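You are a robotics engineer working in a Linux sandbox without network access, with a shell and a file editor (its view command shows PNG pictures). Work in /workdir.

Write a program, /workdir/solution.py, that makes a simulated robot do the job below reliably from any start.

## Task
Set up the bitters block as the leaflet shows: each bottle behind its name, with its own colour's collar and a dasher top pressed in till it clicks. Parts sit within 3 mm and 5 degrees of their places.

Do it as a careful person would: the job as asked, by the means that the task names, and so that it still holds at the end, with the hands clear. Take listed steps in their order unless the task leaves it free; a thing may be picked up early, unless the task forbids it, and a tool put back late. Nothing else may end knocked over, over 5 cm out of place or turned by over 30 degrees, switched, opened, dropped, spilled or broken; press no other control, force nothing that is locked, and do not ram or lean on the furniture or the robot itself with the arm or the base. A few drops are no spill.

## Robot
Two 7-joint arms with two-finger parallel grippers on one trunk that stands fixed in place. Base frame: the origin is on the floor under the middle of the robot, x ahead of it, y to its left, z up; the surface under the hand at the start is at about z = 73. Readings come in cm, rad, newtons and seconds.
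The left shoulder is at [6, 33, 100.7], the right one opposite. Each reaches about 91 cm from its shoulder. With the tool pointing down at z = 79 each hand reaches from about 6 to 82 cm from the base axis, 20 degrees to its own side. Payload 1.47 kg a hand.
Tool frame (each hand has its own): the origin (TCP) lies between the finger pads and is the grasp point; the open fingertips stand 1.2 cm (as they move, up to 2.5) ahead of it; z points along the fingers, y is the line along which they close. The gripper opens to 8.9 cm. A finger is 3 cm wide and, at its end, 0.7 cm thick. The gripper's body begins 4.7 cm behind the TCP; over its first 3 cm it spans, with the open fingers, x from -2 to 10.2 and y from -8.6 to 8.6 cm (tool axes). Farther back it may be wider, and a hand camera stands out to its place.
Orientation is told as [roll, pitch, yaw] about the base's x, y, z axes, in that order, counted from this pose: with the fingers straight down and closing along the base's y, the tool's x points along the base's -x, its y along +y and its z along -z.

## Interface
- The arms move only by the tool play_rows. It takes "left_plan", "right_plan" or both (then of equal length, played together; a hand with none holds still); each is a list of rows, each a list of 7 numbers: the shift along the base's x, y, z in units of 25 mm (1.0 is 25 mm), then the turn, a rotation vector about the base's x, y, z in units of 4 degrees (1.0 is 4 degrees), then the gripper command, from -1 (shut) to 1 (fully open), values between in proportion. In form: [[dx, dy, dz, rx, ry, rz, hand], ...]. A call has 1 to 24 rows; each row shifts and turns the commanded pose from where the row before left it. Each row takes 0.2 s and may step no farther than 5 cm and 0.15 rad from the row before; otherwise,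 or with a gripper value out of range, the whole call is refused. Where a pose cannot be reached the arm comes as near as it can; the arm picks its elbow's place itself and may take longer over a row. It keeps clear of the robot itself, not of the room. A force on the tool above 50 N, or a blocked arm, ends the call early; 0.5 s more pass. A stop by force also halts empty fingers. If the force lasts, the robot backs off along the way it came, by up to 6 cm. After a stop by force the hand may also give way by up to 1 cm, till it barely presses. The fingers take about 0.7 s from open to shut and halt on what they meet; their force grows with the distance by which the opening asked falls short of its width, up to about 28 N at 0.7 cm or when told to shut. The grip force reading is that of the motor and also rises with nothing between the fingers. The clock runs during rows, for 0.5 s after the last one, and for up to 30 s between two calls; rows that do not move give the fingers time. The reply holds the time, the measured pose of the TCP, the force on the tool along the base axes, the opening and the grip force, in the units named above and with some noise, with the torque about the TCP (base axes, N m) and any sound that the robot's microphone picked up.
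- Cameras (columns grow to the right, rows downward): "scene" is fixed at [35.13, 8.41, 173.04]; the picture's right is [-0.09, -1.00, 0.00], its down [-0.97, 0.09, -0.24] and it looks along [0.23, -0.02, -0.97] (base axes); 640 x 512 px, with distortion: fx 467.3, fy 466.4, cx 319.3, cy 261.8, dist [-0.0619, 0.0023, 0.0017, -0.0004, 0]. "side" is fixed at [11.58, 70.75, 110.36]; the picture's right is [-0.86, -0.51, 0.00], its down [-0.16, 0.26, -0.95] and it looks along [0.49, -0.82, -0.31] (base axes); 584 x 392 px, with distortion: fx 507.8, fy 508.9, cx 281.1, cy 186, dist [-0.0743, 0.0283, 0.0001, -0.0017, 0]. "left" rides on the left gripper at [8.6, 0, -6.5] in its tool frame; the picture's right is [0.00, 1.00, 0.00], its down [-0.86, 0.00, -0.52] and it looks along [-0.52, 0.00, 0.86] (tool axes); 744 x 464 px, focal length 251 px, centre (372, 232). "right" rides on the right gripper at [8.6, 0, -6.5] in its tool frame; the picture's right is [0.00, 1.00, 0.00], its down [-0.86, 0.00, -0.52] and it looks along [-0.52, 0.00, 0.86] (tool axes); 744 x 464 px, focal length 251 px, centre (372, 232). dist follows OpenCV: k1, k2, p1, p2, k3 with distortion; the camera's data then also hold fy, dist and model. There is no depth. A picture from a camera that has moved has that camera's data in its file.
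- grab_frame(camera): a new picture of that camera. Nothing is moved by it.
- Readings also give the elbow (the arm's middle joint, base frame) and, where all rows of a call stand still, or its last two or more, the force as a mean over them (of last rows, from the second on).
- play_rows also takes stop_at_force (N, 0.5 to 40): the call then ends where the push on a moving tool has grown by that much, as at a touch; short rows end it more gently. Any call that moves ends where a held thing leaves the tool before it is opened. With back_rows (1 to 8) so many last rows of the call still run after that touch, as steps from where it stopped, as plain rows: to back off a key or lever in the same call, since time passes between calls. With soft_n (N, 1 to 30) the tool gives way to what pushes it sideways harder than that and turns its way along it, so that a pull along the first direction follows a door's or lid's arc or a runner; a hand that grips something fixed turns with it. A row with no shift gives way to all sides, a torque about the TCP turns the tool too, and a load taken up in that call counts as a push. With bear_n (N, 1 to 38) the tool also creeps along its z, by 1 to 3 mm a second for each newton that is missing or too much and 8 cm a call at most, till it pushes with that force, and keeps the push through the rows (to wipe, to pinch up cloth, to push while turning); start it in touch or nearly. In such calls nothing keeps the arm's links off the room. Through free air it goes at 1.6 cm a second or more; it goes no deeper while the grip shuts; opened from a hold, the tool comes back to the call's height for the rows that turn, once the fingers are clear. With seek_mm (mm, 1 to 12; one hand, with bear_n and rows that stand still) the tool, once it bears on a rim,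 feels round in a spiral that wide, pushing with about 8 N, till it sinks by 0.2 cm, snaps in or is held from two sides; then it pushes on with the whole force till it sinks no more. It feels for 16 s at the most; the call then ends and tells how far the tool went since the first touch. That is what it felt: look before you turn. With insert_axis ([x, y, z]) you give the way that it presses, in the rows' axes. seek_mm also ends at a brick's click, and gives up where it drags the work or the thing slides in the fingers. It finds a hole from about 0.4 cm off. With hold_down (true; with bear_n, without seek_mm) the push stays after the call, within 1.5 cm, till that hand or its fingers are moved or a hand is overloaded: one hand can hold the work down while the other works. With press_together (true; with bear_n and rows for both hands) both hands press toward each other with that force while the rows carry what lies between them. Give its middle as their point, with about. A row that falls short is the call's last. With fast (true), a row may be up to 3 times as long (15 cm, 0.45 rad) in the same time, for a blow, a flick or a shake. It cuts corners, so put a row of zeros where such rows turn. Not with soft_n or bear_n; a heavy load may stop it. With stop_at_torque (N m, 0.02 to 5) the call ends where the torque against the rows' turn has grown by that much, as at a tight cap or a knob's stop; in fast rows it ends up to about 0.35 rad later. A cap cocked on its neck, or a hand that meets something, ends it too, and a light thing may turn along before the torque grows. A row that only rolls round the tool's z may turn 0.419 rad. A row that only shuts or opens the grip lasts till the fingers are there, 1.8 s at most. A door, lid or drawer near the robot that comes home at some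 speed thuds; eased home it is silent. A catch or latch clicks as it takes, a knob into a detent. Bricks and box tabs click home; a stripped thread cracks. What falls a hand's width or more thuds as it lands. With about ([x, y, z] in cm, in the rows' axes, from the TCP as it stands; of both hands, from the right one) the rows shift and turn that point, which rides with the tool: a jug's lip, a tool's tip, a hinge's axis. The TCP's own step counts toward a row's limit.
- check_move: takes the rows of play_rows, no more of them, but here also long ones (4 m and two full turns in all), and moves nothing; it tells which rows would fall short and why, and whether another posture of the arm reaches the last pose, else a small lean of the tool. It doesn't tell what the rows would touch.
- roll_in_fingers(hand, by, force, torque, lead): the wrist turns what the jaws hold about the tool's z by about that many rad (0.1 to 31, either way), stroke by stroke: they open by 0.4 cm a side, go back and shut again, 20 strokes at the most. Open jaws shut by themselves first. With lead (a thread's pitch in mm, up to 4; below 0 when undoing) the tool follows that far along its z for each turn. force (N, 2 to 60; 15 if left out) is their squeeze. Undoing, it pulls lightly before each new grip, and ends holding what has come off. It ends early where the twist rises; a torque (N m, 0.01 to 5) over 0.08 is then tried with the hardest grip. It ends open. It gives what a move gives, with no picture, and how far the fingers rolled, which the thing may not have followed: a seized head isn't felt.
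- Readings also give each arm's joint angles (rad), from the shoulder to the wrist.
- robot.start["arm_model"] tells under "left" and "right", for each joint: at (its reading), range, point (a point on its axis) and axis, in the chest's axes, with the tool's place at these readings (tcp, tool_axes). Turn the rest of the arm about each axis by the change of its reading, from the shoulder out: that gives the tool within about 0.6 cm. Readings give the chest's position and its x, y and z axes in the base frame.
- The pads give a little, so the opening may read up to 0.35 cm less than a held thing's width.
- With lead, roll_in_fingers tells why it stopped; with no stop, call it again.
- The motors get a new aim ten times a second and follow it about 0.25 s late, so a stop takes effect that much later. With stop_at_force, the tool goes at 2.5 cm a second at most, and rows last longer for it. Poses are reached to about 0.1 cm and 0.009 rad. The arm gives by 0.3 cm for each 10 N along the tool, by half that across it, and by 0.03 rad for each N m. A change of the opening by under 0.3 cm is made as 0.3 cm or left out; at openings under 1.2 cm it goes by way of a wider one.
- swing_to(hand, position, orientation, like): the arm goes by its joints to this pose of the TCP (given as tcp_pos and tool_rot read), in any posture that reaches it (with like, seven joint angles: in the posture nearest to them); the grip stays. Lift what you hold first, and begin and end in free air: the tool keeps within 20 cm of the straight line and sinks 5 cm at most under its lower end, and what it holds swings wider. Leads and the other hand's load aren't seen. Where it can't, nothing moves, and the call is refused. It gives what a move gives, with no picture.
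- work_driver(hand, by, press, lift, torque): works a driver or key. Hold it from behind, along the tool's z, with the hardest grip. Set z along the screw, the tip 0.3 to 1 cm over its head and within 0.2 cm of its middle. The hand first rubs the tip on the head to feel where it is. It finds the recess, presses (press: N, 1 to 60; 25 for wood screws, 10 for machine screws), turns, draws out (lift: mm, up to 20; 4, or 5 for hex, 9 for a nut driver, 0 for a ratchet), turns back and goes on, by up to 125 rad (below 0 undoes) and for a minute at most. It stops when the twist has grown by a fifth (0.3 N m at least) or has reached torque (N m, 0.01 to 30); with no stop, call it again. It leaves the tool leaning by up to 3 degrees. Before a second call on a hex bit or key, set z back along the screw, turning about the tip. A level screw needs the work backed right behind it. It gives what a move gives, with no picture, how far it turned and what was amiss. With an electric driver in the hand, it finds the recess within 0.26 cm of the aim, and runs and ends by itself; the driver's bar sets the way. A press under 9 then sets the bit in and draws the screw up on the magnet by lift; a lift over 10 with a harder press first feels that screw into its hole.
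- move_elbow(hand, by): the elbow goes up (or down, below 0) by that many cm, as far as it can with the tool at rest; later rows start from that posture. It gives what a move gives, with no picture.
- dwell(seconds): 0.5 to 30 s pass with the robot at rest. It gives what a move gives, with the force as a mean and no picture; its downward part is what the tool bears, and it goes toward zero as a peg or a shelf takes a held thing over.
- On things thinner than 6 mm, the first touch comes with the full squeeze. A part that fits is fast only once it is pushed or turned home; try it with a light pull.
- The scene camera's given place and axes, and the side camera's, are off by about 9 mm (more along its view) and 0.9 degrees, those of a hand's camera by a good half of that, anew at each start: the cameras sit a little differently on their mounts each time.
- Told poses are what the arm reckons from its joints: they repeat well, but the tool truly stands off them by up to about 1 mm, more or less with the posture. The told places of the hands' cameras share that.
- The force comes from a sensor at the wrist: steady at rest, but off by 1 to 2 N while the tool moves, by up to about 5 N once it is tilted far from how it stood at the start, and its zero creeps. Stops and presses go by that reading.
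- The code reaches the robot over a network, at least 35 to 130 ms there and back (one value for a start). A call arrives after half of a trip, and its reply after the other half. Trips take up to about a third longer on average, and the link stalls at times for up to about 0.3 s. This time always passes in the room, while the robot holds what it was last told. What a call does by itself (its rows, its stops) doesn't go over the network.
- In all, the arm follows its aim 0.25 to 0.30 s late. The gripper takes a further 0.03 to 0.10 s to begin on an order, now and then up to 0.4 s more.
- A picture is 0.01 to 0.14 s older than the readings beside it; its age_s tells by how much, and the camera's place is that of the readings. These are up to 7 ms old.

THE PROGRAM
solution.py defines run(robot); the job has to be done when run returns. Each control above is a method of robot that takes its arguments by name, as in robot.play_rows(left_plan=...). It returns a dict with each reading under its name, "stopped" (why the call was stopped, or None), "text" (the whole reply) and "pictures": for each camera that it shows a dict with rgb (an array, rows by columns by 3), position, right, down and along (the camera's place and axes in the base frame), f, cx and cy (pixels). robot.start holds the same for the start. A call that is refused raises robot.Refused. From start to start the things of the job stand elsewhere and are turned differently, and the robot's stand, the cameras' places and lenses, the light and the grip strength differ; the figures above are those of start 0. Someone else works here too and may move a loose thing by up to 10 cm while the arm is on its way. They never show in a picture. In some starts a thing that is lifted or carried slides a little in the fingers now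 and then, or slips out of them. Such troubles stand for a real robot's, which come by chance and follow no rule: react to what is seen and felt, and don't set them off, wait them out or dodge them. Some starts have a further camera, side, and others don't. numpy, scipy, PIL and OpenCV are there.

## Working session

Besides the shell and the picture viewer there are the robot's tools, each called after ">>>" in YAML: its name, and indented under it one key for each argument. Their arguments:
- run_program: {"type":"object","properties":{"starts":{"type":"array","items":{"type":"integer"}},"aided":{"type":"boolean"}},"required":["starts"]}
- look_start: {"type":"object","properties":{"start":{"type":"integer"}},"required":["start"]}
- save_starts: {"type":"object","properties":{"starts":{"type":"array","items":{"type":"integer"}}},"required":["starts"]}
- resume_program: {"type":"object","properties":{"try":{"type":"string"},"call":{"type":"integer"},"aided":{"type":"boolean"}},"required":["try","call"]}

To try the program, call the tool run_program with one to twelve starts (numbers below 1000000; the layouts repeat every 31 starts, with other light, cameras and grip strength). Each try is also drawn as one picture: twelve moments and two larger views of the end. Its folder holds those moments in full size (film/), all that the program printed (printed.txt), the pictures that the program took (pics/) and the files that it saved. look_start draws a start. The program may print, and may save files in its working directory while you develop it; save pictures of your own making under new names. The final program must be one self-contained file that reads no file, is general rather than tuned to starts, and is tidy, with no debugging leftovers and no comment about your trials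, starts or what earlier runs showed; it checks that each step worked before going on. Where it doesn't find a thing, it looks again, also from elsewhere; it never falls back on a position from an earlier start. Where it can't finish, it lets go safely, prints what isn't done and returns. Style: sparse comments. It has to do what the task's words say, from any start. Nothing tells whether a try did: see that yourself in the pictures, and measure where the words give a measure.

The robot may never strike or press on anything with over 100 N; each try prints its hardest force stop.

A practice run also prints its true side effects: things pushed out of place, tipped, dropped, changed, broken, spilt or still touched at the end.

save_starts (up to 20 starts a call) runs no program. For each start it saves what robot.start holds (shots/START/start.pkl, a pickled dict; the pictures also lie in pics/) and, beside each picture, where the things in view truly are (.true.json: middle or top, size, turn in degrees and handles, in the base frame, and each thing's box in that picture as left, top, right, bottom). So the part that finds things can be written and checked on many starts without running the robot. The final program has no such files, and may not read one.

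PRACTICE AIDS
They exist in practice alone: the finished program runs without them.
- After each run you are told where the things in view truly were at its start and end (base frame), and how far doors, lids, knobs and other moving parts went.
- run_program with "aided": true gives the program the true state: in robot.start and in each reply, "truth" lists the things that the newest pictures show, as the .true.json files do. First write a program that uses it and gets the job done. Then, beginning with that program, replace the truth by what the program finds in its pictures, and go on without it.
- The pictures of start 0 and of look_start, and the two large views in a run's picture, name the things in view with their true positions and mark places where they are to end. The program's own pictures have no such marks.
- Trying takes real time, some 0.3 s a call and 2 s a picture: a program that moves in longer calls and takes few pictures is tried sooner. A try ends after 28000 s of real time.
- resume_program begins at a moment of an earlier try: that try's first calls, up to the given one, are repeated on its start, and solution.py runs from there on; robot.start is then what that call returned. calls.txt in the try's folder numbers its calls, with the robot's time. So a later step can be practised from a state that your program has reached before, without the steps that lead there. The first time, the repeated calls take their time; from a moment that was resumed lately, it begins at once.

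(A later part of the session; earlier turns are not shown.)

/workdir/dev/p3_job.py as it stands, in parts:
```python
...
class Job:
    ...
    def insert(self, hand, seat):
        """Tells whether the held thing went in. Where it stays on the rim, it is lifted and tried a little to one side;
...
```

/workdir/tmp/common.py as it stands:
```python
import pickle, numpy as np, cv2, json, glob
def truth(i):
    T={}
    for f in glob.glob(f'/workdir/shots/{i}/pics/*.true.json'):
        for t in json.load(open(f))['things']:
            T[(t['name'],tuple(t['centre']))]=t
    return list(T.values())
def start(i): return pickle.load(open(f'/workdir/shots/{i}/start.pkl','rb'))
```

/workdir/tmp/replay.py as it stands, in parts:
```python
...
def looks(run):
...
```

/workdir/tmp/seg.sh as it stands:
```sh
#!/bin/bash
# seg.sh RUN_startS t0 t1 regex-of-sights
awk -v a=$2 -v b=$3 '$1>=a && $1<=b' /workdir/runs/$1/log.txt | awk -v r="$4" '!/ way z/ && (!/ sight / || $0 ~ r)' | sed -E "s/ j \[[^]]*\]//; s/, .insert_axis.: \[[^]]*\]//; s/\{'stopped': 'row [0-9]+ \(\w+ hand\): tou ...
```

```bash
cd /workdir; bash tmp/seg.sh 021_start44 555 1140 "green top" | grep -v "#" | cut -c1-170 | head -150
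```

```text
 564.3 DROP green top k 0 from [ 43.82 -15.67 75.28]
 564.3 TROUBLE attempt dropped on purpose
 567.1 SEARCH green top
 570.4 look k=76
 575.7 look k=77
 575.7 sight green top 0.25 [ 38.47 -17.31 74.25] None q ([0.63, 0.61, 0.59, 0.55], 26) err [ 0.08 -0.02 0.05] tilt 90/90
 575.7 PLAN green top to green bottle tilt 0: 4.6 left w 2.48 heading -174 slant 60
 590.2 look k=78
 590.2 sight green top 0.26 [ 38.45 -17.07 74.25] None q ([0.56], 1) err [0.08 0.08 0.05] tilt 90/90
 590.2 sight green top 0.27 [ 38.44 -17.06 74.25] None q ([0.57], 1) err [0.08 0.07 0.05] tilt 90/90
 592.1 look k=79
 592.1 sight green top 0.32 [ 38.4 -17.25 74.25] None q ([0.62], 1) err [0.01 0.16 0.05] tilt 90/90
 592.1 sight green top 0.29 [ 38.41 -17.26 74.25] None q ([0.59], 1) err [0.01 0.16 0.05] tilt 90/90
 596.6 picked True [-2.57 -0. 3.58]
 610.2 DROP green top k 0 from [49.22 -9.24 74.31]
 610.2 TROUBLE attempt dropped on purpose
 613.2 SEARCH green top
 625.7 look k=80
 631.0 look k=81
 631.0 sight green top 0.08 [45.11 -6.1 75.95] None q ([0.59, 0.49, 0.48, 0.46], 57) err [-1.23 -0.35 -0.15] tilt 90/77
 639.2 look k=82
 639.2 sight green top 0.07 [45.72 -7.54 73.6 ] rack q ([0.65, 0.56, 0.52, 0.46], 57) err [-0.18 0.26 -0.4 ] tilt 0/77
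 648.7 look k=83
 648.7 sight green top 0.08 [45.76 -7.52 73.6 ] rack q ([0.49, 0.48, 0.46, 0.46], 53) err [-0.14 0.28 -0.4 ] tilt 0/77
 657.2 look k=84
 657.2 sight green top 0.11 [44.8 -6.03 75.95] None q ([0.61, 0.54, 0.54, 0.53], 57) err [-0.3 -0.17 -0.15] tilt 90/77
 665.6 look k=85
 665.6 sight green top 0.09 [45.58 -7.47 73.6 ] rack q ([0.58, 0.55, 0.55, 0.5], 59) err [-0.32 0.33 -0.4 ] tilt 0/77
 665.6 PLAN green top to green bottle tilt 0: 22.6 right w 2.48 heading -68 slant 90
 665.6 PLAN green top to rack tilt 0: 22.2 right w 2.48 heading -68 slant 85
 665.6 PLAN green top to None tilt 67: 11.2 right w 2.48 heading 112 slant -100
 665.6 DRAW green top 18.0 right 90 -9 room 1.0
 674.3 look k=86
 674.3 sight green top 0.49 [44.73 -6.13 75.95] None q ([0.79], 1) err [-0.05 -0.11 -0.15] tilt 90/77
 674.3 sight green top 0.47 [44.73 -6.14 75.95] None q ([0.77], 1) err [-0.05 -0.11 -0.15] tilt 90/77
 676.2 look k=87
 676.2 sight green top 0.27 [44.87 -6.02 75.95] None q ([0.57], 1) err [-0.01 -0.05 -0.15] tilt 90/77
 676.2 sight green top 0.29 [44.89 -6.01 75.95] None q ([0.59], 1) err [-0.03 -0.06 -0.15] tilt 90/77
 686.8 drawn room 2.9
 686.8 SEARCH green top
 692.3 look k=88
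 697.4 look k=89
 697.4 sight green top 0.08 [ 44.87 -18.15 73. ] None q ([0.53, 0.53, 0.49, 0.47], 63) err [-0.73 -0.85 -0.6 ] tilt 0/0
 705.8 look k=90
 705.8 sight green top 0.07 [ 44.85 -18.17 73. ] None q ([0.53, 0.46, 0.45, 0.45], 55) err [-0.75 -0.87 -0.6 ] tilt 0/0
 713.2 look k=91
 713.2 sight green top 0.05 [ 63.09 -18.37 77. ] None q ([0.68, 0.55, 0.48, 0.48], 57) err [ 11.19 -12.67 4.9 ] tilt 0/90
 721.4 look k=92
 721.4 sight green top 0.15 [ 45.78 -16.8 74.7 ] None q ([0.56, 0.53, 0.53, 0.5], 59) err [0.18 0.5 1.1 ] tilt 0/0
 721.4 PLAN green top to green bottle tilt 0: 0.6 right w 2.48 heading -45 slant 20
 728.9 look k=93
 728.9 sight green top 0.07 [ 45.42 -16.96 74.7 ] None q ([0.57, 0.47, 0.44, 0.43], 49) err [-0.18 0.34 1.1 ] tilt 0/0
 728.9 sight green top 0.16 [ 45.26 -16.97 74.7 ] None q ([0.5, 0.46], 2) err [-0.34 0.33 1.1 ] tilt 0/0
 731.6 look k=94
 731.6 sight green top 0.07 [ 45.47 -17.17 74.7 ] None q ([0.59, 0.43, 0.42, 0.41], 46) err [-0.13 0.13 1.1 ] tilt 0/0
 731.6 sight green top 0.02 [ 45.44 -17.27 74.7 ] None q ([0.43, 0.41, 0.4, 0.38], 47) err [-0.16 0.03 1.1 ] tilt 0/0
 738.3 TROUBLE pick the green top is not in the fingers
 738.3 TROUBLE attempt the green top is not in the fingers
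 741.3 SEARCH green top
 743.5 look k=95
 748.7 look k=96
 748.7 sight green top 0.06 [ 45.84 -17. 72.55] rack q ([0.59, 0.46, 0.44, 0.43], 49) err [ 0.36 0.47 -1.06] tilt 6/0
 756.7 look k=97
 756.7 sight green top 0.03 [ 62.47 -19. 77. ] None q ([0.54, 0.47, 0.46, 0.45], 55) err [16.87 -1.7 3.4 ] tilt 0/0
 765.7 look k=98
 765.7 sight green top 0.06 [44.93 -2.67 73. ] None q ([0.54, 0.47, 0.44, 0.39], 51) err [-0.87 0.33 -1. ] tilt 0/77
 775.5 look k=99
 775.5 sight green top 0.11 [ 45.63 -17.3 74.7 ] None q ([0.54, 0.49, 0.46, 0.43], 49) err [0.03 0. 1.1 ] tilt 0/0
 784.0 look k=100
 784.0 sight green top 0.07 [ 45.79 -17.53 73.67] rack q ([0.6, 0.45, 0.44, 0.44], 63) err [0.1 0.1 0.04] tilt 9/0
 784.0 PLAN green top to green bottle tilt 0: 0.7 right w 2.48 heading 90 slant 20
 793.5 look k=101
 793.5 sight green top 0.42 [ 45.69 -17.01 74.7 ] None q ([0.72], 1) err [0.09 0.29 1.1 ] tilt 0/0
 793.5 sight green top 0.41 [ 45.69 -17. 74.7 ] None q ([0.71], 1) err [0.09 0.3 1.1 ] tilt 0/0
 795.3 look k=102
 795.3 sight green top 0.28 [ 45.79 -16.73 74.7 ] None q ([0.58], 1) err [0.19 0.57 1.1 ] tilt 0/0
 795.3 sight green top 0.28 [ 45.79 -16.73 74.7 ] None q ([0.58], 1) err [0.19 0.57 1.1 ] tilt 0/0
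 801.0 TROUBLE pick the green top is not in the fingers
 801.0 TROUBLE attempt the green top is not in the fingers
 804.0 SEARCH green top
 810.5 look k=103
 815.7 look k=104
 815.7 sight green top 0.05 [ 62.82 -22. 77. ] None q ([0.56, 0.46, 0.43, 0.43], 45) err [17.02 -4.7 3.4 ] tilt 0/0
 823.2 look k=105
 823.2 sight green top 0.07 [46.6 -3.95 74.7 ] None q ([0.53, 0.47, 0.46, 0.45], 55) err [ 0.8 -0.95 0.7 ] tilt 0/77
 832.0 look k=106
 832.0 sight green top 0.14 [ 45.74 -17.37 74.7 ] None q ([0.77, 0.53, 0.52, 0.5], 49) err [-0.06 -0.07 1.1 ] tilt 0/0
 832.0 PLAN green top to green bottle tilt 0: 0.8 left w 2.48 heading -105 slant 26
 845.3 look k=107
 845.3 sight green top 0.36 [ 45.77 -17.44 74.7 ] None q ([0.66], 1) err [-0.03 -0.14 1.1 ] tilt 0/0
 845.3 sight green top 0.36 [ 45.77 -17.44 74.7 ] None q ([0.66], 1) err [-0.03 -0.14 1.1 ] tilt 0/0
 847.0 look k=108
 847.0 sight green top 0.29 [ 45.71 -17.61 74.7 ] None q ([0.59], 1) err [-0.09 -0.31 1.1 ] tilt 0/0
 847.0 sight green top 0.30 [ 45.7 -17.61 74.7 ] None q ([0.6], 1) err [-0.1 -0.31 1.1 ] tilt 0/0
 851.3 TROUBLE pick the green top is not in the fingers
 851.3 TROUBLE attempt the green top is not in the fingers
 854.1 SEARCH green top
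 863.9 look k=109
 869.1 look k=110
 869.1 sight green top 0.04 [45.1 -1.35 75.95] None q ([0.5, 0.49, 0.48, 0.45], 45) err [-0.83 -0.45 -0.15] tilt 90/77
 876.9 look k=111
 876.9 sight green top 0.06 [46.45 -3.87 74.7 ] None q ([0.61, 0.5, 0.46, 0.45], 57) err [ 0.65 -0.87 0.7 ] tilt 0/77
 886.1 look k=112
 886.1 sight green top 0.06 [ 46.13 -17.22 74.7 ] None q ([0.61, 0.52, 0.48, 0.45], 49) err [0.23 0.08 1.1 ] tilt 0/0
 896.1 look k=113
 896.1 sight green top 0.07 [ 45.78 -17.35 74.7 ] None q ([0.45, 0.43, 0.43, 0.42], 49) err [-0.12 -0.05 1.1 ] tilt 0/0
 904.6 look k=114
 904.6 sight green top 0.03 [ 45.85 -17.16 74.7 ] None q ([0.51, 0.44, 0.43, 0.42], 61) err [-0.05 0.14 1.1 ] tilt 0/0
 913.4 look k=115
 913.4 sight green top 0.07 [ 45.87 -17.12 74.7 ] None q ([0.49, 0.48, 0.48, 0.46], 59) err [-0.03 0.18 1.1 ] tilt 0/0
 923.4 look k=116
 923.4 sight green top 0.06 [ 63.4 -17.64 77. ] None q ([0.71, 0.64, 0.55, 0.48], 71) err [ 11.5 -11.94 4.9 ] tilt 0/90
 923.4 PLAN green top to green bottle tilt 0: 2.5 left w 2.48 heading 45 slant 26
 937.2 look k=117
 937.2 sight green top 0.46 [ 46.05 -17.08 74.7 ] None q ([0.76], 1) err [0.15 0.22 1.1 ] tilt 0/0
 937.2 sight green top 0.46 [ 46.05 -17.08 74.7 ] None q ([0.76], 1) err [0.15 0.22 1.1 ] tilt 0/0
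 938.9 look k=118
 938.9 sight green top 0.24 [ 46.09 -17.02 74.7 ] None q ([0.54], 1) err [0.19 0.28 1.1 ] tilt 0/0
 938.9 sight green top 0.22 [ 46.1 -17.02 74.7 ] None q ([0.58, 0.52], 2) err [0.2 0.28 1.1 ] tilt 0/0
 944.1 TROUBLE pick the green top is not in the fingers
 944.1 TROUBLE attempt the green top is not in the fingers
 946.9 SEARCH green top
 959.0 look k=119
 964.2 look k=120
 964.2 sight green top 0.12 [ 45.81 -17.51 74.7 ] None q ([0.53, 0.5, 0.47, 0.46], 49) err [-0.09 -0.21 1.1 ] tilt 0/0
 971.7 look k=121
 971.7 sight green top 0.07 [ 46.14 -17.25 74.7 ] None q ([0.64, 0.48, 0.45, 0.44], 59) err [0.24 0.05 1.1 ] tilt 0/0
 980.9 look k=122
 980.9 sight green top 0.13 [ 46.1 -17.29 74.7 ] None q ([0.64, 0.52, 0.51, 0.51], 49) err [0.2 0.01 1.1 ] tilt 0/0
 980.9 PLAN green top to green bottle tilt 0: 3.4 right w 2.48 heading 120 slant 20
 989.0 look k=123
 989.0 sight green top 0.46 [ 45.81 -17.03 74.7 ] None q ([0.76], 1) err [-0.09 0.27 1.1 ] tilt 0/0
 989.0 sight green top 0.45 [ 45.8 -17.03 74.7 ] None q ([0.75], 1) err [-0.1 0.27 1.1 ] tilt 0/0
 990.7 look k=124
 990.7 sight green top 0.16 [ 45.8 -16.93 74.7 ] None q ([0.52, 0.46], 2) err [-0.1 0.37 1.1 ] tilt 0/0
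 990.7 sight green top 0.20 [ 45.78 -16.93 74.7 ] None q ([0.58, 0.5], 2) err [-0.12 0.37 1.1 ] tilt 0/0
 995.7 TROUBLE pick the green top is not in the fingers
 995.7 TROUBLE attempt the green top is not in the fingers
 998.7 SEARCH green top
1006.7 look k=125
1011.9 look k=126
1011.9 sight green top 0.07 [ 46.64 -17.76 74.7 ] None q ([0.45, 0.44, 0.43, 0.42], 51) err [ 0.64 -0.56 1.1 ] tilt 0/0
1020.0 look k=127
1020.0 sight green top 0.11 [ 63.88 -10.23 77.51] None q ([0.5, 0.49, 0.48, 0.46], 57) err [11.26 -6.32 4.13] tilt 67/90
1029.2 look k=128
1029.2 sight green top 0.18 [ 45.91 -17.32 74.7 ] None q ([0.56, 0.51, 0.48, 0.45], 24) err [-0.09 -0.12 1.1 ] tilt 0/0
1029.2 PLAN green top to green bottle tilt 0: 4.2 right w 2.48 heading -75 slant 14
1041.3 look k=129
1041.3 sight green top 0.38 [ 46.1 -17.51 74.7 ] None q ([0.68], 1) err [ 0.1 -0.31 1.1 ] tilt 0/0
1041.3 sight green top 0.41 [ 46.11 -17.52 74.7 ] None q ([0.71], 1) err [ 0.11 -0.32 1.1 ] tilt 0/0
```

```bash
cd /workdir; cat > tmp/b0.py <<'E'
import sys; sys.path.insert(0,'/workdir/tmp')
from replay import *
L=looks('021_start44')
last=None
for l in L:
    t=[(np.round(x['centre'],1).tolist(),x['tilt']) for x in l['truth'] if x['name']=='dasher top']
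    if l['readings']['clock']>380 and l['readings']['clock']<900: print(l['k'],round(l['readings']['clock']),t)
print([x for x in L[-1]['truth'] if x['name']=='dasher top'])
E
python tmp/b0.py | cut -c1-200
```

```text
53 381 [([53.6, -19.5, 74.2], 90), ([46.4, -12.2, 75.7], 0), ([46.9, -17.0, 75.7], 0), ([47.5, -21.7, 75.7], 0)]
54 390 [([53.6, -19.5, 74.2], 90), ([46.4, -12.2, 75.7], 0), ([46.9, -17.0, 75.7], 0), ([47.5, -21.7, 75.7], 0)]
55 392 [([53.6, -19.5, 74.2], 90), ([46.4, -12.2, 75.7], 0), ([46.9, -17.0, 75.7], 0), ([47.5, -21.7, 75.7], 0)]
56 406 [([71.1, 8.3, 91.0], 0), ([46.4, -12.2, 75.7], 0), ([46.9, -17.0, 75.7], 0), ([47.5, -21.7, 75.7], 0)]
57 414 [([71.1, 1.0, 86.6], 0), ([46.4, -12.2, 75.7], 0), ([46.9, -17.0, 75.7], 0), ([47.5, -21.7, 75.7], 0)]
58 420 [([71.1, 1.0, 86.6], 0), ([46.4, -12.2, 75.7], 0), ([46.9, -17.0, 75.7], 0), ([47.5, -21.7, 75.7], 0)]
59 421 [([71.1, 1.0, 86.6], 0), ([46.4, -12.2, 75.7], 0), ([46.9, -17.0, 75.7], 0), ([47.5, -21.7, 75.7], 0)]
60 437 [([71.1, 1.0, 86.5], 0), ([46.4, -12.2, 75.7], 0), ([46.9, -17.0, 75.7], 0), ([47.5, -21.7, 75.7], 0)]
61 439 [([71.1, 1.0, 86.5], 0), ([46.4, -12.2, 75.7], 0), ([46.9, -17.0, 75.7], 0), ([47.5, -21.7, 75.7], 0)]
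62 458 [([71.1, 1.0, 86.5], 0), ([45.9, -7.5, 76.1], 79), ([46.9, -17.0, 75.7], 0), ([47.5, -21.7, 75.7], 0)]
63 464 [([71.1, 1.0, 86.5], 0), ([45.9, -7.5, 76.1], 79), ([46.9, -17.0, 75.7], 0), ([47.5, -21.7, 75.7], 0)]
64 469 [([71.1, 1.0, 86.5], 0), ([45.9, -7.5, 76.1], 79), ([46.9, -17.0, 75.7], 0), ([47.5, -21.7, 75.7], 0)]
65 476 [([71.1, 1.0, 86.5], 0), ([45.9, -7.5, 76.1], 79), ([46.9, -17.0, 75.7], 0), ([47.5, -21.7, 75.7], 0)]
66 482 [([71.1, 1.0, 86.5], 0), ([45.9, -7.5, 76.1], 79), ([46.9, -17.0, 75.7], 0), ([47.5, -21.7, 75.7], 0)]
67 490 [([71.1, 1.0, 86.5], 0), ([45.9, -7.5, 76.1], 79), ([46.9, -17.0, 75.7], 0), ([47.5, -21.7, 75.7], 0)]
68 497 [([71.1, 1.0, 86.5], 0), ([45.9, -7.5, 76.1], 79), ([46.9, -17.0, 75.7], 0), ([47.5, -21.7, 75.7], 0)]
69 504 [([71.1, 1.0, 86.5], 0), ([45.9, -7.5, 76.1], 79), ([46.9, -17.0, 75.7], 0), ([47.5, -21.7, 75.7], 0)]
70 511 [([71.1, 1.0, 86.5], 0), ([45.9, -7.5, 76.1], 79), ([46.9, -17.0, 75.7], 0), ([47.5, -21.7, 75.7], 0)]
71 513 [([71.1, 1.0, 86.5], 0), ([45.9, -7.5, 76.1], 79), ([46.9, -17.0, 75.7], 0), ([47.5, -21.7, 75.7], 0)]
72 534 [([71.1, 1.0, 86.5], 0), ([45.8, -7.9, 76.1], 77), ([46.8, -17.2, 75.7], 0), ([47.4, -22.0, 75.7], 0)]
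73 540 [([71.1, 1.0, 86.5], 0), ([45.8, -7.9, 76.1], 77), ([46.8, -17.2, 75.7], 0), ([47.4, -22.0, 75.7], 0)]
74 546 [([71.1, 1.0, 86.5], 0), ([45.8, -7.9, 76.1], 77), ([46.8, -17.2, 75.7], 0), ([47.4, -22.0, 75.7], 0)]
75 548 [([71.1, 1.0, 86.5], 0), ([45.8, -7.9, 76.1], 77), ([46.8, -17.2, 75.7], 0), ([47.4, -22.0, 75.7], 0)]
76 570 [([71.1, 1.0, 86.5], 0), ([45.8, -7.8, 76.1], 77), ([36.3, -17.5, 74.2], 90), ([47.6, -22.0, 75.7], 0)]
77 576 [([71.1, 1.0, 86.5], 0), ([45.8, -7.8, 76.1], 77), ([36.3, -17.5, 74.2], 90), ([47.6, -22.0, 75.7], 0)]
78 590 [([71.1, 1.0, 86.5], 0), ([45.8, -7.8, 76.1], 77), ([36.3, -17.5, 74.2], 90), ([47.6, -22.0, 75.7], 0)]
79 592 [([71.1, 1.0, 86.5], 0), ([45.8, -7.8, 76.1], 77), ([36.3, -17.5, 74.2], 90), ([47.6, -22.0, 75.7], 0)]
80 626 [([71.1, 1.0, 86.5], 0), ([45.9, -7.8, 76.1], 77), ([51.9, -5.7, 74.2], 90), ([47.6, -22.0, 75.7], 0)]
81 631 [([71.1, 1.0, 86.5], 0), ([45.9, -7.8, 76.1], 77), ([51.9, -5.7, 74.2], 90), ([47.6, -22.0, 75.7], 0)]
82 639 [([71.1, 1.0, 86.5], 0), ([45.9, -7.8, 76.1], 77), ([51.9, -5.7, 74.2], 90), ([47.6, -22.0, 75.7], 0)]
83 649 [([71.1, 1.0, 86.5], 0), ([45.9, -7.8, 76.1], 77), ([51.9, -5.7, 74.2], 90), ([47.6, -22.0, 75.7], 0)]
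84 657 [([71.1, 1.0, 86.5], 0), ([45.9, -7.8, 76.1], 77), ([51.9, -5.7, 74.2], 90), ([47.6, -22.0, 75.7], 0)]
85 666 [([71.1, 1.0, 86.5], 0), ([45.9, -7.8, 76.1], 77), ([51.9, -5.7, 74.2], 90), ([47.6, -22.0, 75.7], 0)]
86 674 [([71.1, 1.0, 86.5], 0), ([45.9, -7.8, 76.1], 77), ([51.9, -5.7, 74.2], 90), ([47.6, -22.0, 75.7], 0)]
87 676 [([71.1, 1.0, 86.5], 0), ([45.9, -7.8, 76.1], 77), ([51.9, -5.7, 74.2], 90), ([47.6, -22.0, 75.7], 0)]
88 692 [([71.1, 1.0, 86.5], 0), ([45.8, -3.0, 76.1], 77), ([51.9, -5.7, 74.2], 90), ([45.6, -17.3, 75.7], 0)]
89 697 [([71.1, 1.0, 86.5], 0), ([45.8, -3.0, 76.1], 77), ([51.9, -5.7, 74.2], 90), ([45.6, -17.3, 75.7], 0)]
90 706 [([71.1, 1.0, 86.5], 0), ([45.8, -3.0, 76.1], 77), ([51.9, -5.7, 74.2], 90), ([45.6, -17.3, 75.7], 0)]
91 713 [([71.1, 1.0, 86.5], 0), ([45.8, -3.0, 76.1], 77), ([51.9, -5.7, 74.2], 90), ([45.6, -17.3, 75.7], 0)]
92 721 [([71.1, 1.0, 86.5], 0), ([45.8, -3.0, 76.1], 77), ([51.9, -5.7, 74.2], 90), ([45.6, -17.3, 75.7], 0)]
93 729 [([71.1, 1.0, 86.5], 0), ([45.8, -3.0, 76.1], 77), ([51.9, -5.7, 74.2], 90), ([45.6, -17.3, 75.7], 0)]
94 732 [([71.1, 1.0, 86.5], 0), ([45.8, -3.0, 76.1], 77), ([51.9, -5.7, 74.2], 90), ([45.6, -17.3, 75.7], 0)]
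95 744 [([71.1, 1.0, 86.5], 0), ([45.8, -3.0, 76.1], 77), ([51.9, -5.7, 74.2], 90), ([45.6, -17.3, 75.7], 0)]
96 749 [([71.1, 1.0, 86.5], 0), ([45.8, -3.0, 76.1], 77), ([51.9, -5.7, 74.2], 90), ([45.6, -17.3, 75.7], 0)]
97 757 [([71.1, 1.0, 86.5], 0), ([45.8, -3.0, 76.1], 77), ([51.9, -5.7, 74.2], 90), ([45.6, -17.3, 75.7], 0)]
98 766 [([71.1, 1.0, 86.5], 0), ([45.8, -3.0, 76.1], 77), ([51.9, -5.7, 74.2], 90), ([45.6, -17.3, 75.7], 0)]
99 776 [([71.1, 1.0, 86.5], 0), ([45.8, -3.0, 76.1], 77), ([51.9, -5.7, 74.2], 90), ([45.6, -17.3, 75.7], 0)]
100 784 [([71.1, 1.0, 86.5], 0), ([45.8, -3.0, 76.1], 77), ([51.9, -5.7, 74.2], 90), ([45.6, -17.3, 75.7], 0)]
101 794 [([71.1, 1.0, 86.5], 0), ([45.8, -3.0, 76.1], 77), ([51.9, -5.7, 74.2], 90), ([45.6, -17.3, 75.7], 0)]
102 795 [([71.1, 1.0, 86.5], 0), ([45.8, -3.0, 76.1], 77), ([51.9, -5.7, 74.2], 90), ([45.6, -17.3, 75.7], 0)]
103 810 [([71.1, 1.0, 86.5], 0), ([45.8, -3.0, 76.1], 77), ([51.9, -5.7, 74.2], 90), ([45.8, -17.3, 75.7], 0)]
104 816 [([71.1, 1.0, 86.5], 0), ([45.8, -3.0, 76.1], 77), ([51.9, -5.7, 74.2], 90), ([45.8, -17.3, 75.7], 0)]
105 823 [([71.1, 1.0, 86.5], 0), ([45.8, -3.0, 76.1], 77), ([51.9, -5.7, 74.2], 90), ([45.8, -17.3, 75.7], 0)]
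106 832 [([71.1, 1.0, 86.5], 0), ([45.8, -3.0, 76.1], 77), ([51.9, -5.7, 74.2], 90), ([45.8, -17.3, 75.7], 0)]
107 845 [([71.1, 1.0, 86.5], 0), ([45.8, -3.0, 76.1], 77), ([51.9, -5.7, 74.2], 90), ([45.8, -17.3, 75.7], 0)]
108 847 [([71.1, 1.0, 86.5], 0), ([45.8, -3.0, 76.1], 77), ([51.9, -5.7, 74.2], 90), ([45.8, -17.3, 75.7], 0)]
109 864 [([71.1, 1.0, 86.5], 0), ([45.8, -3.0, 76.1], 77), ([51.9, -5.7, 74.2], 90), ([45.9, -17.3, 75.7], 0)]
110 869 [([71.1, 1.0, 86.5], 0), ([45.8, -3.0, 76.1], 77), ([51.9, -5.7, 74.2], 90), ([45.9, -17.3, 75.7], 0)]
111 877 [([71.1, 1.0, 86.5], 0), ([45.8, -3.0, 76.1], 77), ([51.9, -5.7, 74.2], 90), ([45.9, -17.3, 75.7], 0)]
112 886 [([71.1, 1.0, 86.5], 0), ([45.8, -3.0, 76.1], 77), ([51.9, -5.7, 74.2], 90), ([45.9, -17.3, 75.7], 0)]
113 896 [([71.1, 1.0, 86.5], 0), ([45.8, -3.0, 76.1], 77), ([51.9, -5.7, 74.2], 90), ([45.9, -17.3, 75.7], 0)]
[{'name': 'dasher top', 'centre': [71.1, 1.0, 86.5], 'size': [2.5, 2.5, 4.2], 'yaw': -58.0, 'tilt': 0, 'foot_top_z': [84.4, 88.6]}, {'name': 'dasher top', 'centre': [69.1, -6.1, 86.5], 'size': [2.5, 2
```

```bash
cd /workdir; cat tmp/moved.py; cat tmp/track.py | head -40; ls runs | sed 's/_start.*//' | uniq -c; du -sh runs; df -h . | tail -1; cat runs/019_start100/printed.txt | head -30; ls runs/019_start100
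```

```text
from replay import *
for run in sorted(sum((glob.glob('/workdir/runs/'+a) for a in sys.argv[1:]),[])):
    r=run.split('/')[-1]; L=looks(r); last={}
    n=int(r.split('start')[1])
    if n<40:
        from common import truth
        for t in truth(n):
            if t['name'] not in ('dasher top','tree arm'): last[t['name']]=(np.array(t['centre']),-1)
    for l in L:
        for t in l['truth']:
            if t['name'] in ('dasher top','tree arm') or 'tree' in t['name']: continue
            c=np.array(t['centre'])
            if t['name'] in last:
                p,k=last[t['name']]
                if np.linalg.norm(c-p)>1.5 and abs(c[2]-p[2])<.3 and c[2]<79: print(r,t['name'],p,c,'looks',k,l['k'],'t',l['readings']['clock'])
            last[t['name']]=(c,l['k'])
"""Replay the tracking on recorded looks: false alarms."""
from replay import *
from multiprocessing import Pool
def one(run):
    out=[]; n=0
    for l in looks(run)[10:]:
        if len(l['holes'])<4: continue
        j,h,v=state(l); j.leaflet.stand_behind(j.block)
        if any(np.linalg.norm(true(l,t))>1 for t in j.resting()) or not all(t.found for t in j.parts): continue
        for t in j.resting():
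            near=np.linalg.norm(t.pos-v.pos)<34 and v.pixels(t.corners(),t)[1].mean()>.8 and not t.base
            target=np.linalg.norm((t.pos-v.tool_pos)[:2])<5 and t in j.parts
            if near or target:
                su,f=j.sighting(t,[v],around(t)); n+=1
                if (target and su<.05) or (su>0 and f.moved_from(t)): out.append(f'{run} k{l["k"]} {t} base {t.base} su {su:.2f} moved {f and f.moved_from(t)} held {h.held} vis {v.pixels(t.corners(),t)[1].mean():.2f} d {np.linalg.norm((t.pos-v.tool_pos)[:2]):.1f}')
    return n,out
if __name__=='__main__':
    R=Pool(2).map(one,sys.argv[1:])
    print(sum(r[0] for r in R)); print('\n'.join(sum((r[1] for r in R),[])))
      1 003
      1 004
      1 005
      1 006
      1 007
      1 008
      6 009
      2 010
      4 011
      1 012
      4 013
     12 014
     12 015
     12 016
      8 017
     12 018
     12 019
      8 020
      6 021
4.1G	runs
/dev/vda        252G  5.8G   76G   8% /
Trouble: the orange bottle did not go in.
Trouble: the orange bottle did not go in.
Trouble: the orange bottle did not go in.
Trouble: the orange collar is not in the fingers.
The bitters block is set up.
calls.txt
film
film.png
log.txt
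looks.pkl
pics
printed.txt
solution.py
```

```bash
cd /workdir/tmp; sed -i 's/if n<40:/if n<31 and 0:/' moved.py; python moved.py '013*' '014*' '015*' '016*' '017*' '020*' '021*' 2>&1 | cut -c1-150 | head -70
```

```text
015_start0 green collar [47.6  8.2 73.6] [51.7  4.7 73.6] looks 37 38 t 255.6
015_start0 bitters block [65.4 -1.2 75. ] [68. -1. 75.] looks 75 76 t 518.2
015_start5 orange collar [47.5 14.3 73.6] [49.7 19.5 73.6] looks 30 31 t 220.7
015_start5 orange collar [49.7 19.5 73.6] [51.3 23.2 73.6] looks 31 32 t 229.9
015_start7 blue collar [45.3  9.6 73.6] [53.5 11.3 73.6] looks 38 39 t 257.8
016_start27 green collar [51.4 13.8 73.6] [45.4 14.  73.6] looks 38 39 t 249.8
017_start10 red collar [63.9 15.7 73.6] [59.3 23.2 73.6] looks 24 25 t 171.4
017_start10 orange collar [51.8 24.1 73.6] [66.1  3.  73.6] looks 44 45 t 317.9
017_start11 red collar [46.   8.8 73.6] [40.9  7.9 73.6] looks 35 36 t 257.0
017_start2 red collar [48.1  4.9 73.6] [58.8  8.9 73.6] looks 36 37 t 285.2
017_start2 orange collar [50.  12.1 73.6] [47.5 12.8 73.6] looks 44 45 t 348.1
017_start3 orange dasher bottle [68.6 29.2 78.7] [58.5  8.  78.7] looks 15 16 t 128.3
017_start3 blue dasher bottle [ 66.5 -21.   78.7] [ 65.1 -18.   78.7] looks 29 30 t 232.1
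017_start3 green collar [48.7 14.5 73.6] [59.1  8.8 73.6] looks 49 50 t 364.8
017_start3 blue collar [54.3 28.4 73.6] [50.7 32.9 73.6] looks 56 57 t 415.3
017_start4 blue collar [49.7 24.5 73.6] [41.2 24.1 73.6] looks 25 26 t 255.2
020_start33 red collar [48.1  4.9 73.6] [43.5  4.7 73.6] looks 31 32 t 236.8
020_start34 red collar [56.3 22.7 73.6] [58.  28.5 73.6] looks 15 16 t 121.7
020_start34 blue collar [54.3 28.4 73.6] [51.4 31.8 73.6] looks 55 56 t 416.1
020_start35 orange collar [53.3 36.  73.6] [64.4 23.9 73.6] looks 39 40 t 276.2
020_start35 green collar [61.3  2.7 73.6] [62.5  4.4 73.6] looks 47 48 t 330.8
020_start35 blue collar [49.7 24.5 73.6] [56.1 20.9 73.6] looks 55 56 t 390.3
020_start36 dasher drying rack [47.4 -6.9 74. ] [52.4 -0.9 74. ] looks 23 24 t 212.3
020_start36 green dasher bottle [58.7 25.4 78.7] [59.9 20.7 78.5] looks 31 32 t 266.8
020_start36 green collar [50.2  9.1 73.6] [51.3 10.8 73.6] looks 58 59 t 459.8
020_start37 blue dasher bottle [ 67.5 -17.8  78.7] [ 67.3 -15.8  78.7] looks 27 28 t 211.9
020_start38 red collar [44.  -4.6 73.6] [42.  -6.7 73.6] looks 35 36 t 253.1
020_start38 blue collar [45.3  9.6 73.6] [49.4 11.1 73.6] looks 55 56 t 406.2
020_start39 red collar [50.6  4.7 73.6] [52.9  4.4 73.6] looks 27 28 t 215.6
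020_start39 red collar [52.9  4.4 73.6] [57.1  2.7 73.6] looks 30 31 t 224.1
021_start41 green collar [53.2  7.  73.6] [52.5  0.8 73.6] looks 35 36 t 270.2
021_start44 dasher drying rack [ 46.7 -14.9  74. ] [ 45.7 -10.1  74. ] looks 87 88 t 692.3
```

```bash
cd /workdir; bash tmp/seg.sh 020_start36 165 240 "rack" | cut -c1-170 | head -70
```

```text
 165.7 lowered 1.27 [ 0.03 -0.02 1.27] heading 75 lean 81
 165.7 #74 play l 8 {'bear_n': 8} [62.63 13.47 86.3 ] F [0.8 0. 6.2] w 2.07 
 168.0 #75 play l 9 s5 [62.65 13.49 86.31] F [0.9 0.3 0.1] w 2.07 T
 169.1 lowered 1.28 [0.07 0.04 1.28] heading 75 lean 81
 169.1 #76 play l 1 [62.57 13.46 87.03] F [ 0.5 -0.1 -0.7] w 2.07 
 170.0 inserted False
 170.0 TROUBLE attempt the red bottle did not go in
 170.0 #77 play l 24 [ 40.31 -16.69 87.27] F [ 1.1 0. -0.8] w 2.07 
 176.4 #78 play l 6 [ 38.73 -18.86 84.95] F [0.2 0.2 0.5] w 2.07 
 178.3 look k=21
 178.3 in hand [-11.33 -0.05 3.41] axis [ 0.99 0.01 -0.17] q ([0.9, 0.89, 0.86, 0.82], 15) err [-0.02 0.01 0.21] tilt 1/1
 178.3 #80 play l 2 [ 38.77 -18.7 85.67] F [ 0.8 -0.3 -0.6] w 2.07 
 179.8 #81 play l 1 [ 38.77 -18.7 85.65] F [ 0.9 -0.3 -0.6] w 2.07 
 180.6 #82 play l 1 [ 38.64 -18.7 85.65] F [ 0.9 -0.1 -0.8] w 2.07 
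 181.5 #83 play l 1 [ 38.65 -18.7 85.66] F [ 0.9 -0.1 -0.7] w 2.07 
 182.4 #84 play l 8 s3 [ 38.7 -18.7 84.92] F [ 0.8 -0.5 0.1] w 2.07 T
 184.4 lowered 0.18 [0.02 0.04 0.18] heading 30 lean 81
 184.4 inserted True
 184.4 #85 play l 1 [ 38.7 -18.7 84.92] F [ 0.9 -0.3 -0.3] w 4.17 
 185.5 #86 play l 3 [ 38.68 -18.71 88.29] F [1.2 0. 0.1] w 4.17 {'left hand out of reach, approached as far as the arm can': 'row 3 (row 3: the arm would meet the other a
 186.9 #87 play l 1 [ 38.71 -18.68 88.36] F [1.1 0. 0.1] w 4.17 {'left hand out of reach, approached as far as the arm can': 'row 1 (row 1: the arm would meet the other a
 187.8 PLAN red bottle to block tilt 0: 0.2 left w 2.04 heading -90 slant 20
 187.8 #88 play l 24 [ 39.92 -18.11 90.62] F [ 0.7 0.2 -0.1] w 4.17 
 194.4 #89 play l 4 [ 39.99 -18.01 90.94] F [ 0.3 0.1 -0.2] w 4.17 
 196.0 #90 swin l 0 [ 40.03 -18.01 90.85] F [ 0.5 -0.1 0.1] w 4.17 
 197.5 look k=22
 197.5 #92 play l 2 [ 39.88 -17.87 88.36] F [0.2 0. 0.4] w 4.17 
 198.8 look k=23
 198.8 #94 play l 7 s4 [ 39.86 -17.89 84.83] F [ 0.3 0.1 -0.1] w 4.17 
 201.0 #95 play l 1 [ 39.87 -17.9 84.84] F [ 0.6 0.2 -0.1] w 1.99 
 202.3 picked True [-4.12 -0.02 11.1 ]
 202.3 #96 play l 24 [65.31 9.43 90.21] F [ 0.4 0. -1. ] w 1.99 
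 209.0 #97 play l 13 [63.01 14.87 90.17] F [ 0.5 -0.1 -0.9] w 1.99 
 212.3 look k=24
 212.3 in hand [-4.13 -0.02 11.15] axis [ 0.35 0. -0.94] q ([0.89, 0.89, 0.86, 0.85], 15) err [-0.12 -0.04 -0.02] tilt 0/1
 212.3 #99 play l 1 [62.91 14.99 89.87] F [ 0.5 -0.1 -0.3] w 1.99 
 213.6 #100 play l 20 s5 [62.91 14.99 86.24] F [ 0.3 -0.2 0.1] w 1.99 T
 218.3 lowered -0.05 [-0.05 0.03 -0.05] heading 15 lean 20
 218.3 inserted True
 218.3 #101 play l 1 [62.91 15.04 86.22] F [0.4 0.1 0.1] w 4.17 
 219.4 #102 play l 3 [62.94 15.04 90.33] F [0.6 0.2 0. ] w 4.17 
 220.7 look k=25
 220.7 PLAN orange bottle to block tilt 0: 0.2 left w 2.04 heading -30 slant 20
 220.7 #104 play l 10 [68.94 30.3 90.75] F [ 0.9 -0.1 -0.1] w 4.17 
 224.4 look k=26
 224.4 #106 play l 2 [68.82 30.27 88.44] F [ 0.7 -0.4 0.1] w 4.17 
 225.7 look k=27
 225.7 #108 play l 8 s4 [68.84 30.24 84.81] F [0.5 0. 0.1] w 4.17 
 228.1 #109 play l 1 [68.84 30.25 84.83] F [0.2 0.1 0.1] w 2.07 
 229.8 picked True [-4.11 -0.04 11.09]
 229.8 #110 play l 23 [63.37 7.59 90.12] F [ 0.5 -0.3 -0.6] w 2.07 
 236.0 look k=28
 236.0 in hand [-4.12 -0.04 11.11] axis [ 0.35 0. -0.94] q ([0.96, 0.93, 0.91, 0.86], 15) err [-0.17 0.11 -0.03] tilt 0/0
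 236.0 #112 play l 1 [63.4 7.56 89.86] F [ 0.7 -0.4 -0.6] w 2.07 
 237.2 #113 play l 20 s5 [63.44 7.48 86.26] F [0.5 0. 0.3] w 2.07 T
```

```bash
cd /workdir; awk '$1>=200 && $1<=213' runs/020_start36/log.txt | cut -c1-220; cat > tmp/b0.py <<'E'
import sys; sys.path.insert(0,'/workdir/tmp')
from replay import *
L=looks('020_start36')
for l in L[18:30]:
    t=[(np.round(x['centre'],1).tolist(),x['yaw']) for x in l['truth'] if x['name'] in('dasher top','dasher drying rack')]
    print(l['k'],round(l['readings']['clock']),t,l['things'][1][0])
E
python tmp/b0.py | cut -c1-250; cat runs/020_start36/printed.txt; grep -n "rack" runs/020_start36/log.txt | grep "sight rack" | cut -c1-140 | head -40
```

```text
 201.0   #95 play l 1  [ 39.87 -17.9   84.84] F [ 0.6  0.2 -0.1] w 1.99 j [ 0.9  0.4  0.1  1.9  0.4  0.5 -0.9] 
 202.3  picked True [-4.12 -0.02 11.1 ] (15.4s)
 202.3  way z [89, 90, 90, 90, 90, 90, 90, 90, 90] via [70.96 15.47] lean 20 (2.1s)
 202.3   #96 play l 24  [65.31  9.43 90.21] F [ 0.4  0.  -1. ] w 1.99 j [ 0.8  0.4 -0.4  1.8  0.3  0.6 -0.1] 
 209.0   #97 play l 13  [63.01 14.87 90.17] F [ 0.5 -0.1 -0.9] w 1.99 j [ 1.   0.4 -0.7  1.9  0.1  0.6  0.6] 
 212.3   look k=24
 212.3  in hand [-4.13 -0.02 11.15] axis [ 0.35  0.   -0.94] q ([0.89, 0.89, 0.86, 0.85], 15) err [-0.12 -0.04 -0.02] tilt 0/1 (0.2s)
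 212.3  sight block 0.59 [63.55  3.89 73.  ] None q ([0.89], 1) err [-0.05  0.09  0.  ] tilt 0/0 (0.0s)
 212.3   #99 play l 1  [62.91 14.99 89.87] F [ 0.5 -0.1 -0.3] w 1.99 j [ 1.   0.4 -0.7  1.9  0.1  0.6  0.6] 
18 147 [([46.0, 0.2, 75.7], -79.0), ([46.9, -4.4, 75.7], -82.0), ([47.9, -9.3, 75.7], -82.0), ([48.9, -13.9, 75.7], -79.0), ([47.4, -6.9, 74.0], -78.0)] [47.85 -6.77 73.  ]
19 149 [([46.0, 0.2, 75.7], -79.0), ([46.9, -4.4, 75.7], -82.0), ([47.9, -9.3, 75.7], -82.0), ([48.9, -13.9, 75.7], -79.0), ([47.4, -6.9, 74.0], -78.0)] [47.85 -6.77 73.  ]
20 161 [([46.0, 0.2, 75.7], -79.0), ([46.9, -4.4, 75.7], -82.0), ([47.9, -9.3, 75.7], -82.0), ([48.9, -13.9, 75.7], -79.0), ([47.4, -6.9, 74.0], -78.0)] [47.85 -6.77 73.  ]
21 178 [([46.0, 0.2, 75.7], -79.0), ([46.9, -4.4, 75.7], -82.0), ([47.9, -9.3, 75.7], -82.0), ([48.9, -13.9, 75.7], -79.0), ([47.4, -6.9, 74.0], -78.0)] [47.85 -6.77 73.  ]
22 198 [([46.0, 0.2, 75.7], -79.0), ([46.9, -4.4, 75.7], -82.0), ([47.9, -9.3, 75.7], -82.0), ([48.9, -13.9, 75.7], -79.0), ([47.4, -6.9, 74.0], -78.0)] [47.85 -6.77 73.  ]
23 199 [([46.0, 0.2, 75.7], -79.0), ([46.9, -4.4, 75.7], -82.0), ([47.9, -9.3, 75.7], -82.0), ([48.9, -13.9, 75.7], -79.0), ([47.4, -6.9, 74.0], -78.0)] [47.85 -6.77 73.  ]
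24 212 [([48.6, 5.2, 75.7], -58.0), ([51.1, 1.2, 75.7], -61.0), ([53.9, -2.4, 76.1], -65.0), ([56.3, -7.0, 75.7], -58.0), ([52.4, -0.9, 74.0], -58.0)] [47.85 -6.77 73.  ]
25 221 [([48.6, 5.2, 75.7], -58.0), ([51.1, 1.2, 75.7], -61.0), ([53.9, -2.4, 76.1], -65.0), ([56.3, -7.0, 75.7], -58.0), ([52.4, -0.9, 74.0], -58.0)] [47.85 -6.77 73.  ]
26 224 [([48.6, 5.2, 75.7], -58.0), ([51.1, 1.2, 75.7], -61.0), ([53.9, -2.4, 76.1], -65.0), ([56.3, -7.0, 75.7], -58.0)] [47.85 -6.77 73.  ]
27 226 [([48.6, 5.2, 75.7], -58.0), ([51.1, 1.2, 75.7], -61.0), ([53.9, -2.4, 76.1], -65.0), ([56.3, -7.0, 75.7], -58.0)] [47.85 -6.77 73.  ]
28 236 [([48.6, 5.2, 75.7], -58.0), ([51.1, 1.2, 75.7], -61.0), ([53.9, -2.4, 76.1], -65.0), ([56.3, -7.0, 75.7], -58.0), ([52.4, -0.9, 74.0], -58.0)] [47.85 -6.77 73.  ]
29 244 [([48.6, 5.2, 75.7], -58.0), ([51.1, 1.2, 75.7], -61.0), ([53.9, -2.4, 76.1], -65.0), ([56.3, -7.0, 75.7], -58.0), ([52.4, -0.9, 74.0], -58.0)] [47.85 -6.77 73.  ]
Trouble: dropped on purpose.
Trouble: the red bottle did not go in.
Trouble: dropped on purpose.
Trouble: dropped on purpose.
Trouble: dropped on purpose.
Trouble: the blue collar is no longer where it was.
Trouble: the green top is no longer where it was.
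Trouble: the fingers met something on their way down to the green top.
The bitters block is set up.
16:  31.1  sight rack 0.60 [47.79 -6.81 73.  ] None q ([0.98, 0.77, 0.71], 3)  (2.2s)
26:  31.1  sight rack 0.60 [47.8  -6.79 73.  ] None q ([0.98, 0.77, 0.11], 3)  (3.0s)
53:  69.4  sight rack 0.70 [47.85 -6.75 73.  ] None q ([1.0], 1)  (0.0s)
63:  69.4  sight rack 0.70 [47.85 -6.77 73.  ] None q ([1.0], 1)  (0.0s)
104:  96.9  sight rack 0.67 [47.48 -6.75 73.  ] None q ([0.97], 1) err [0.08 0.15 0.  ] tilt 0/0 (0.0s)
110: 100.6  sight rack 0.67 [47.42 -6.78 73.  ] None q ([0.97], 1) err [0.02 0.12 0.  ] tilt 0/0 (0.0s)
155: 147.0  sight rack 0.25 [47.64 -6.79 73.  ] None q ([0.55], 1) err [0.24 0.11 0.  ] tilt 0/0 (0.0s)
339: 309.6  sight rack 0.33 [52.36 -0.85 73.  ] None q ([0.86, 0.63, 0.26, 0.0], 4) err [-0.04  0.05  0.  ] tilt 0/0 (0.1s)
520: 465.5  sight rack 0.70 [52.35 -0.85 73.  ] None q ([1.0], 1) err [-0.05  0.05  0.  ] tilt 0/0 (0.0s)
582: 524.0  sight rack 0.70 [52.42 -0.77 73.  ] None q ([1.0], 1) err [0.02 0.13 0.  ] tilt 0/0 (0.0s)
585: 527.6  sight rack 0.62 [52.36 -0.82 73.  ] None q ([0.92], 1) err [-0.04  0.08  0.  ] tilt 0/0 (0.0s)
589: 532.7  sight rack 0.68 [52.41 -0.81 73.  ] None q ([0.98], 1) err [0.01 0.09 0.  ] tilt 0/0 (0.0s)
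593: 537.9  sight rack 0.67 [52.39 -0.8  73.  ] None q ([0.97], 1) err [-0.01  0.1   0.  ] tilt 0/0 (0.0s)
598: 544.2  sight rack 0.62 [52.39 -0.81 73.  ] None q ([0.92], 1) err [-0.01  0.09  0.  ] tilt 0/0 (0.0s)
616: 562.5  sight rack 0.66 [52.43 -0.79 73.  ] None q ([0.96], 1) err [0.03 0.11 0.  ] tilt 0/0 (0.0s)
619: 566.2  sight rack 0.58 [52.39 -0.86 73.  ] None q ([0.88], 1) err [-0.01  0.04  0.  ] tilt 0/0 (0.0s)
624: 571.3  sight rack 0.64 [52.41 -0.85 73.  ] None q ([0.94], 1) err [0.01 0.05 0.  ] tilt 0/0 (0.0s)
628: 577.2  sight rack 0.66 [52.4  -0.82 73.  ] None q ([0.96], 1) err [-0.    0.08  0.  ] tilt 0/0 (0.0s)
645: 608.5  sight rack 0.69 [52.43 -0.88 73.  ] None q ([0.99], 1) err [0.03 0.02 0.  ] tilt 0/0 (0.0s)
712: 677.5  sight rack 0.70 [52.41 -0.79 73.  ] None q ([1.0], 1) err [0.01 0.11 0.  ] tilt 0/0 (0.0s)
716: 679.2  sight rack 0.70 [52.42 -0.84 73.  ] None q ([1.0], 1) err [0.02 0.06 0.  ] tilt 0/0 (0.0s)
765: 722.6  sight rack 0.70 [52.49 -0.82 73.  ] None q ([1.0], 1) err [-0.01  0.08  0.  ] tilt 0/0 (0.0s)
769: 724.5  sight rack 0.70 [52.46 -0.83 73.  ] None q ([1.0], 1) err [-0.04  0.07  0.  ] tilt 0/0 (0.0s)
814: 763.3  sight rack 0.70 [52.48 -0.81 73.  ] None q ([1.0], 1) err [-0.02  0.09  0.  ] tilt 0/0 (0.0s)
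818: 765.2  sight rack 0.70 [52.46 -0.85 73.  ] None q ([1.0], 1) err [-0.04  0.05  0.  ] tilt 0/0 (0.0s)
859: 801.2  sight rack 0.70 [52.43 -0.84 73.  ] None q ([1.0], 1) err [0.03 0.06 0.  ] tilt 0/0 (0.0s)
862: 805.0  sight rack 0.70 [52.44 -0.83 73.  ] None q ([1.0], 1) err [0.04 0.07 0.  ] tilt 0/0 (0.0s)
957: 884.7  sight rack 0.70 [52.4  -0.85 73.  ] None q ([1.0], 1) err [-0.    0.05  0.  ] tilt 0/0 (0.0s)
970: 902.6  sight rack 0.70 [52.39 -0.83 73.  ] None q ([1.0], 1) err [-0.01  0.07  0.  ] tilt 0/0 (0.0s)
973: 902.6  sight rack 0.70 [52.39 -0.83 73.  ] None q ([1.0], 1) err [-0.01  0.07  0.  ] tilt 0/0 (0.0s)
976: 904.5  sight rack 0.69 [52.35 -0.91 73.  ] None q ([0.99], 1) err [-0.05 -0.01  0.  ] tilt 0/0 (0.0s)
```

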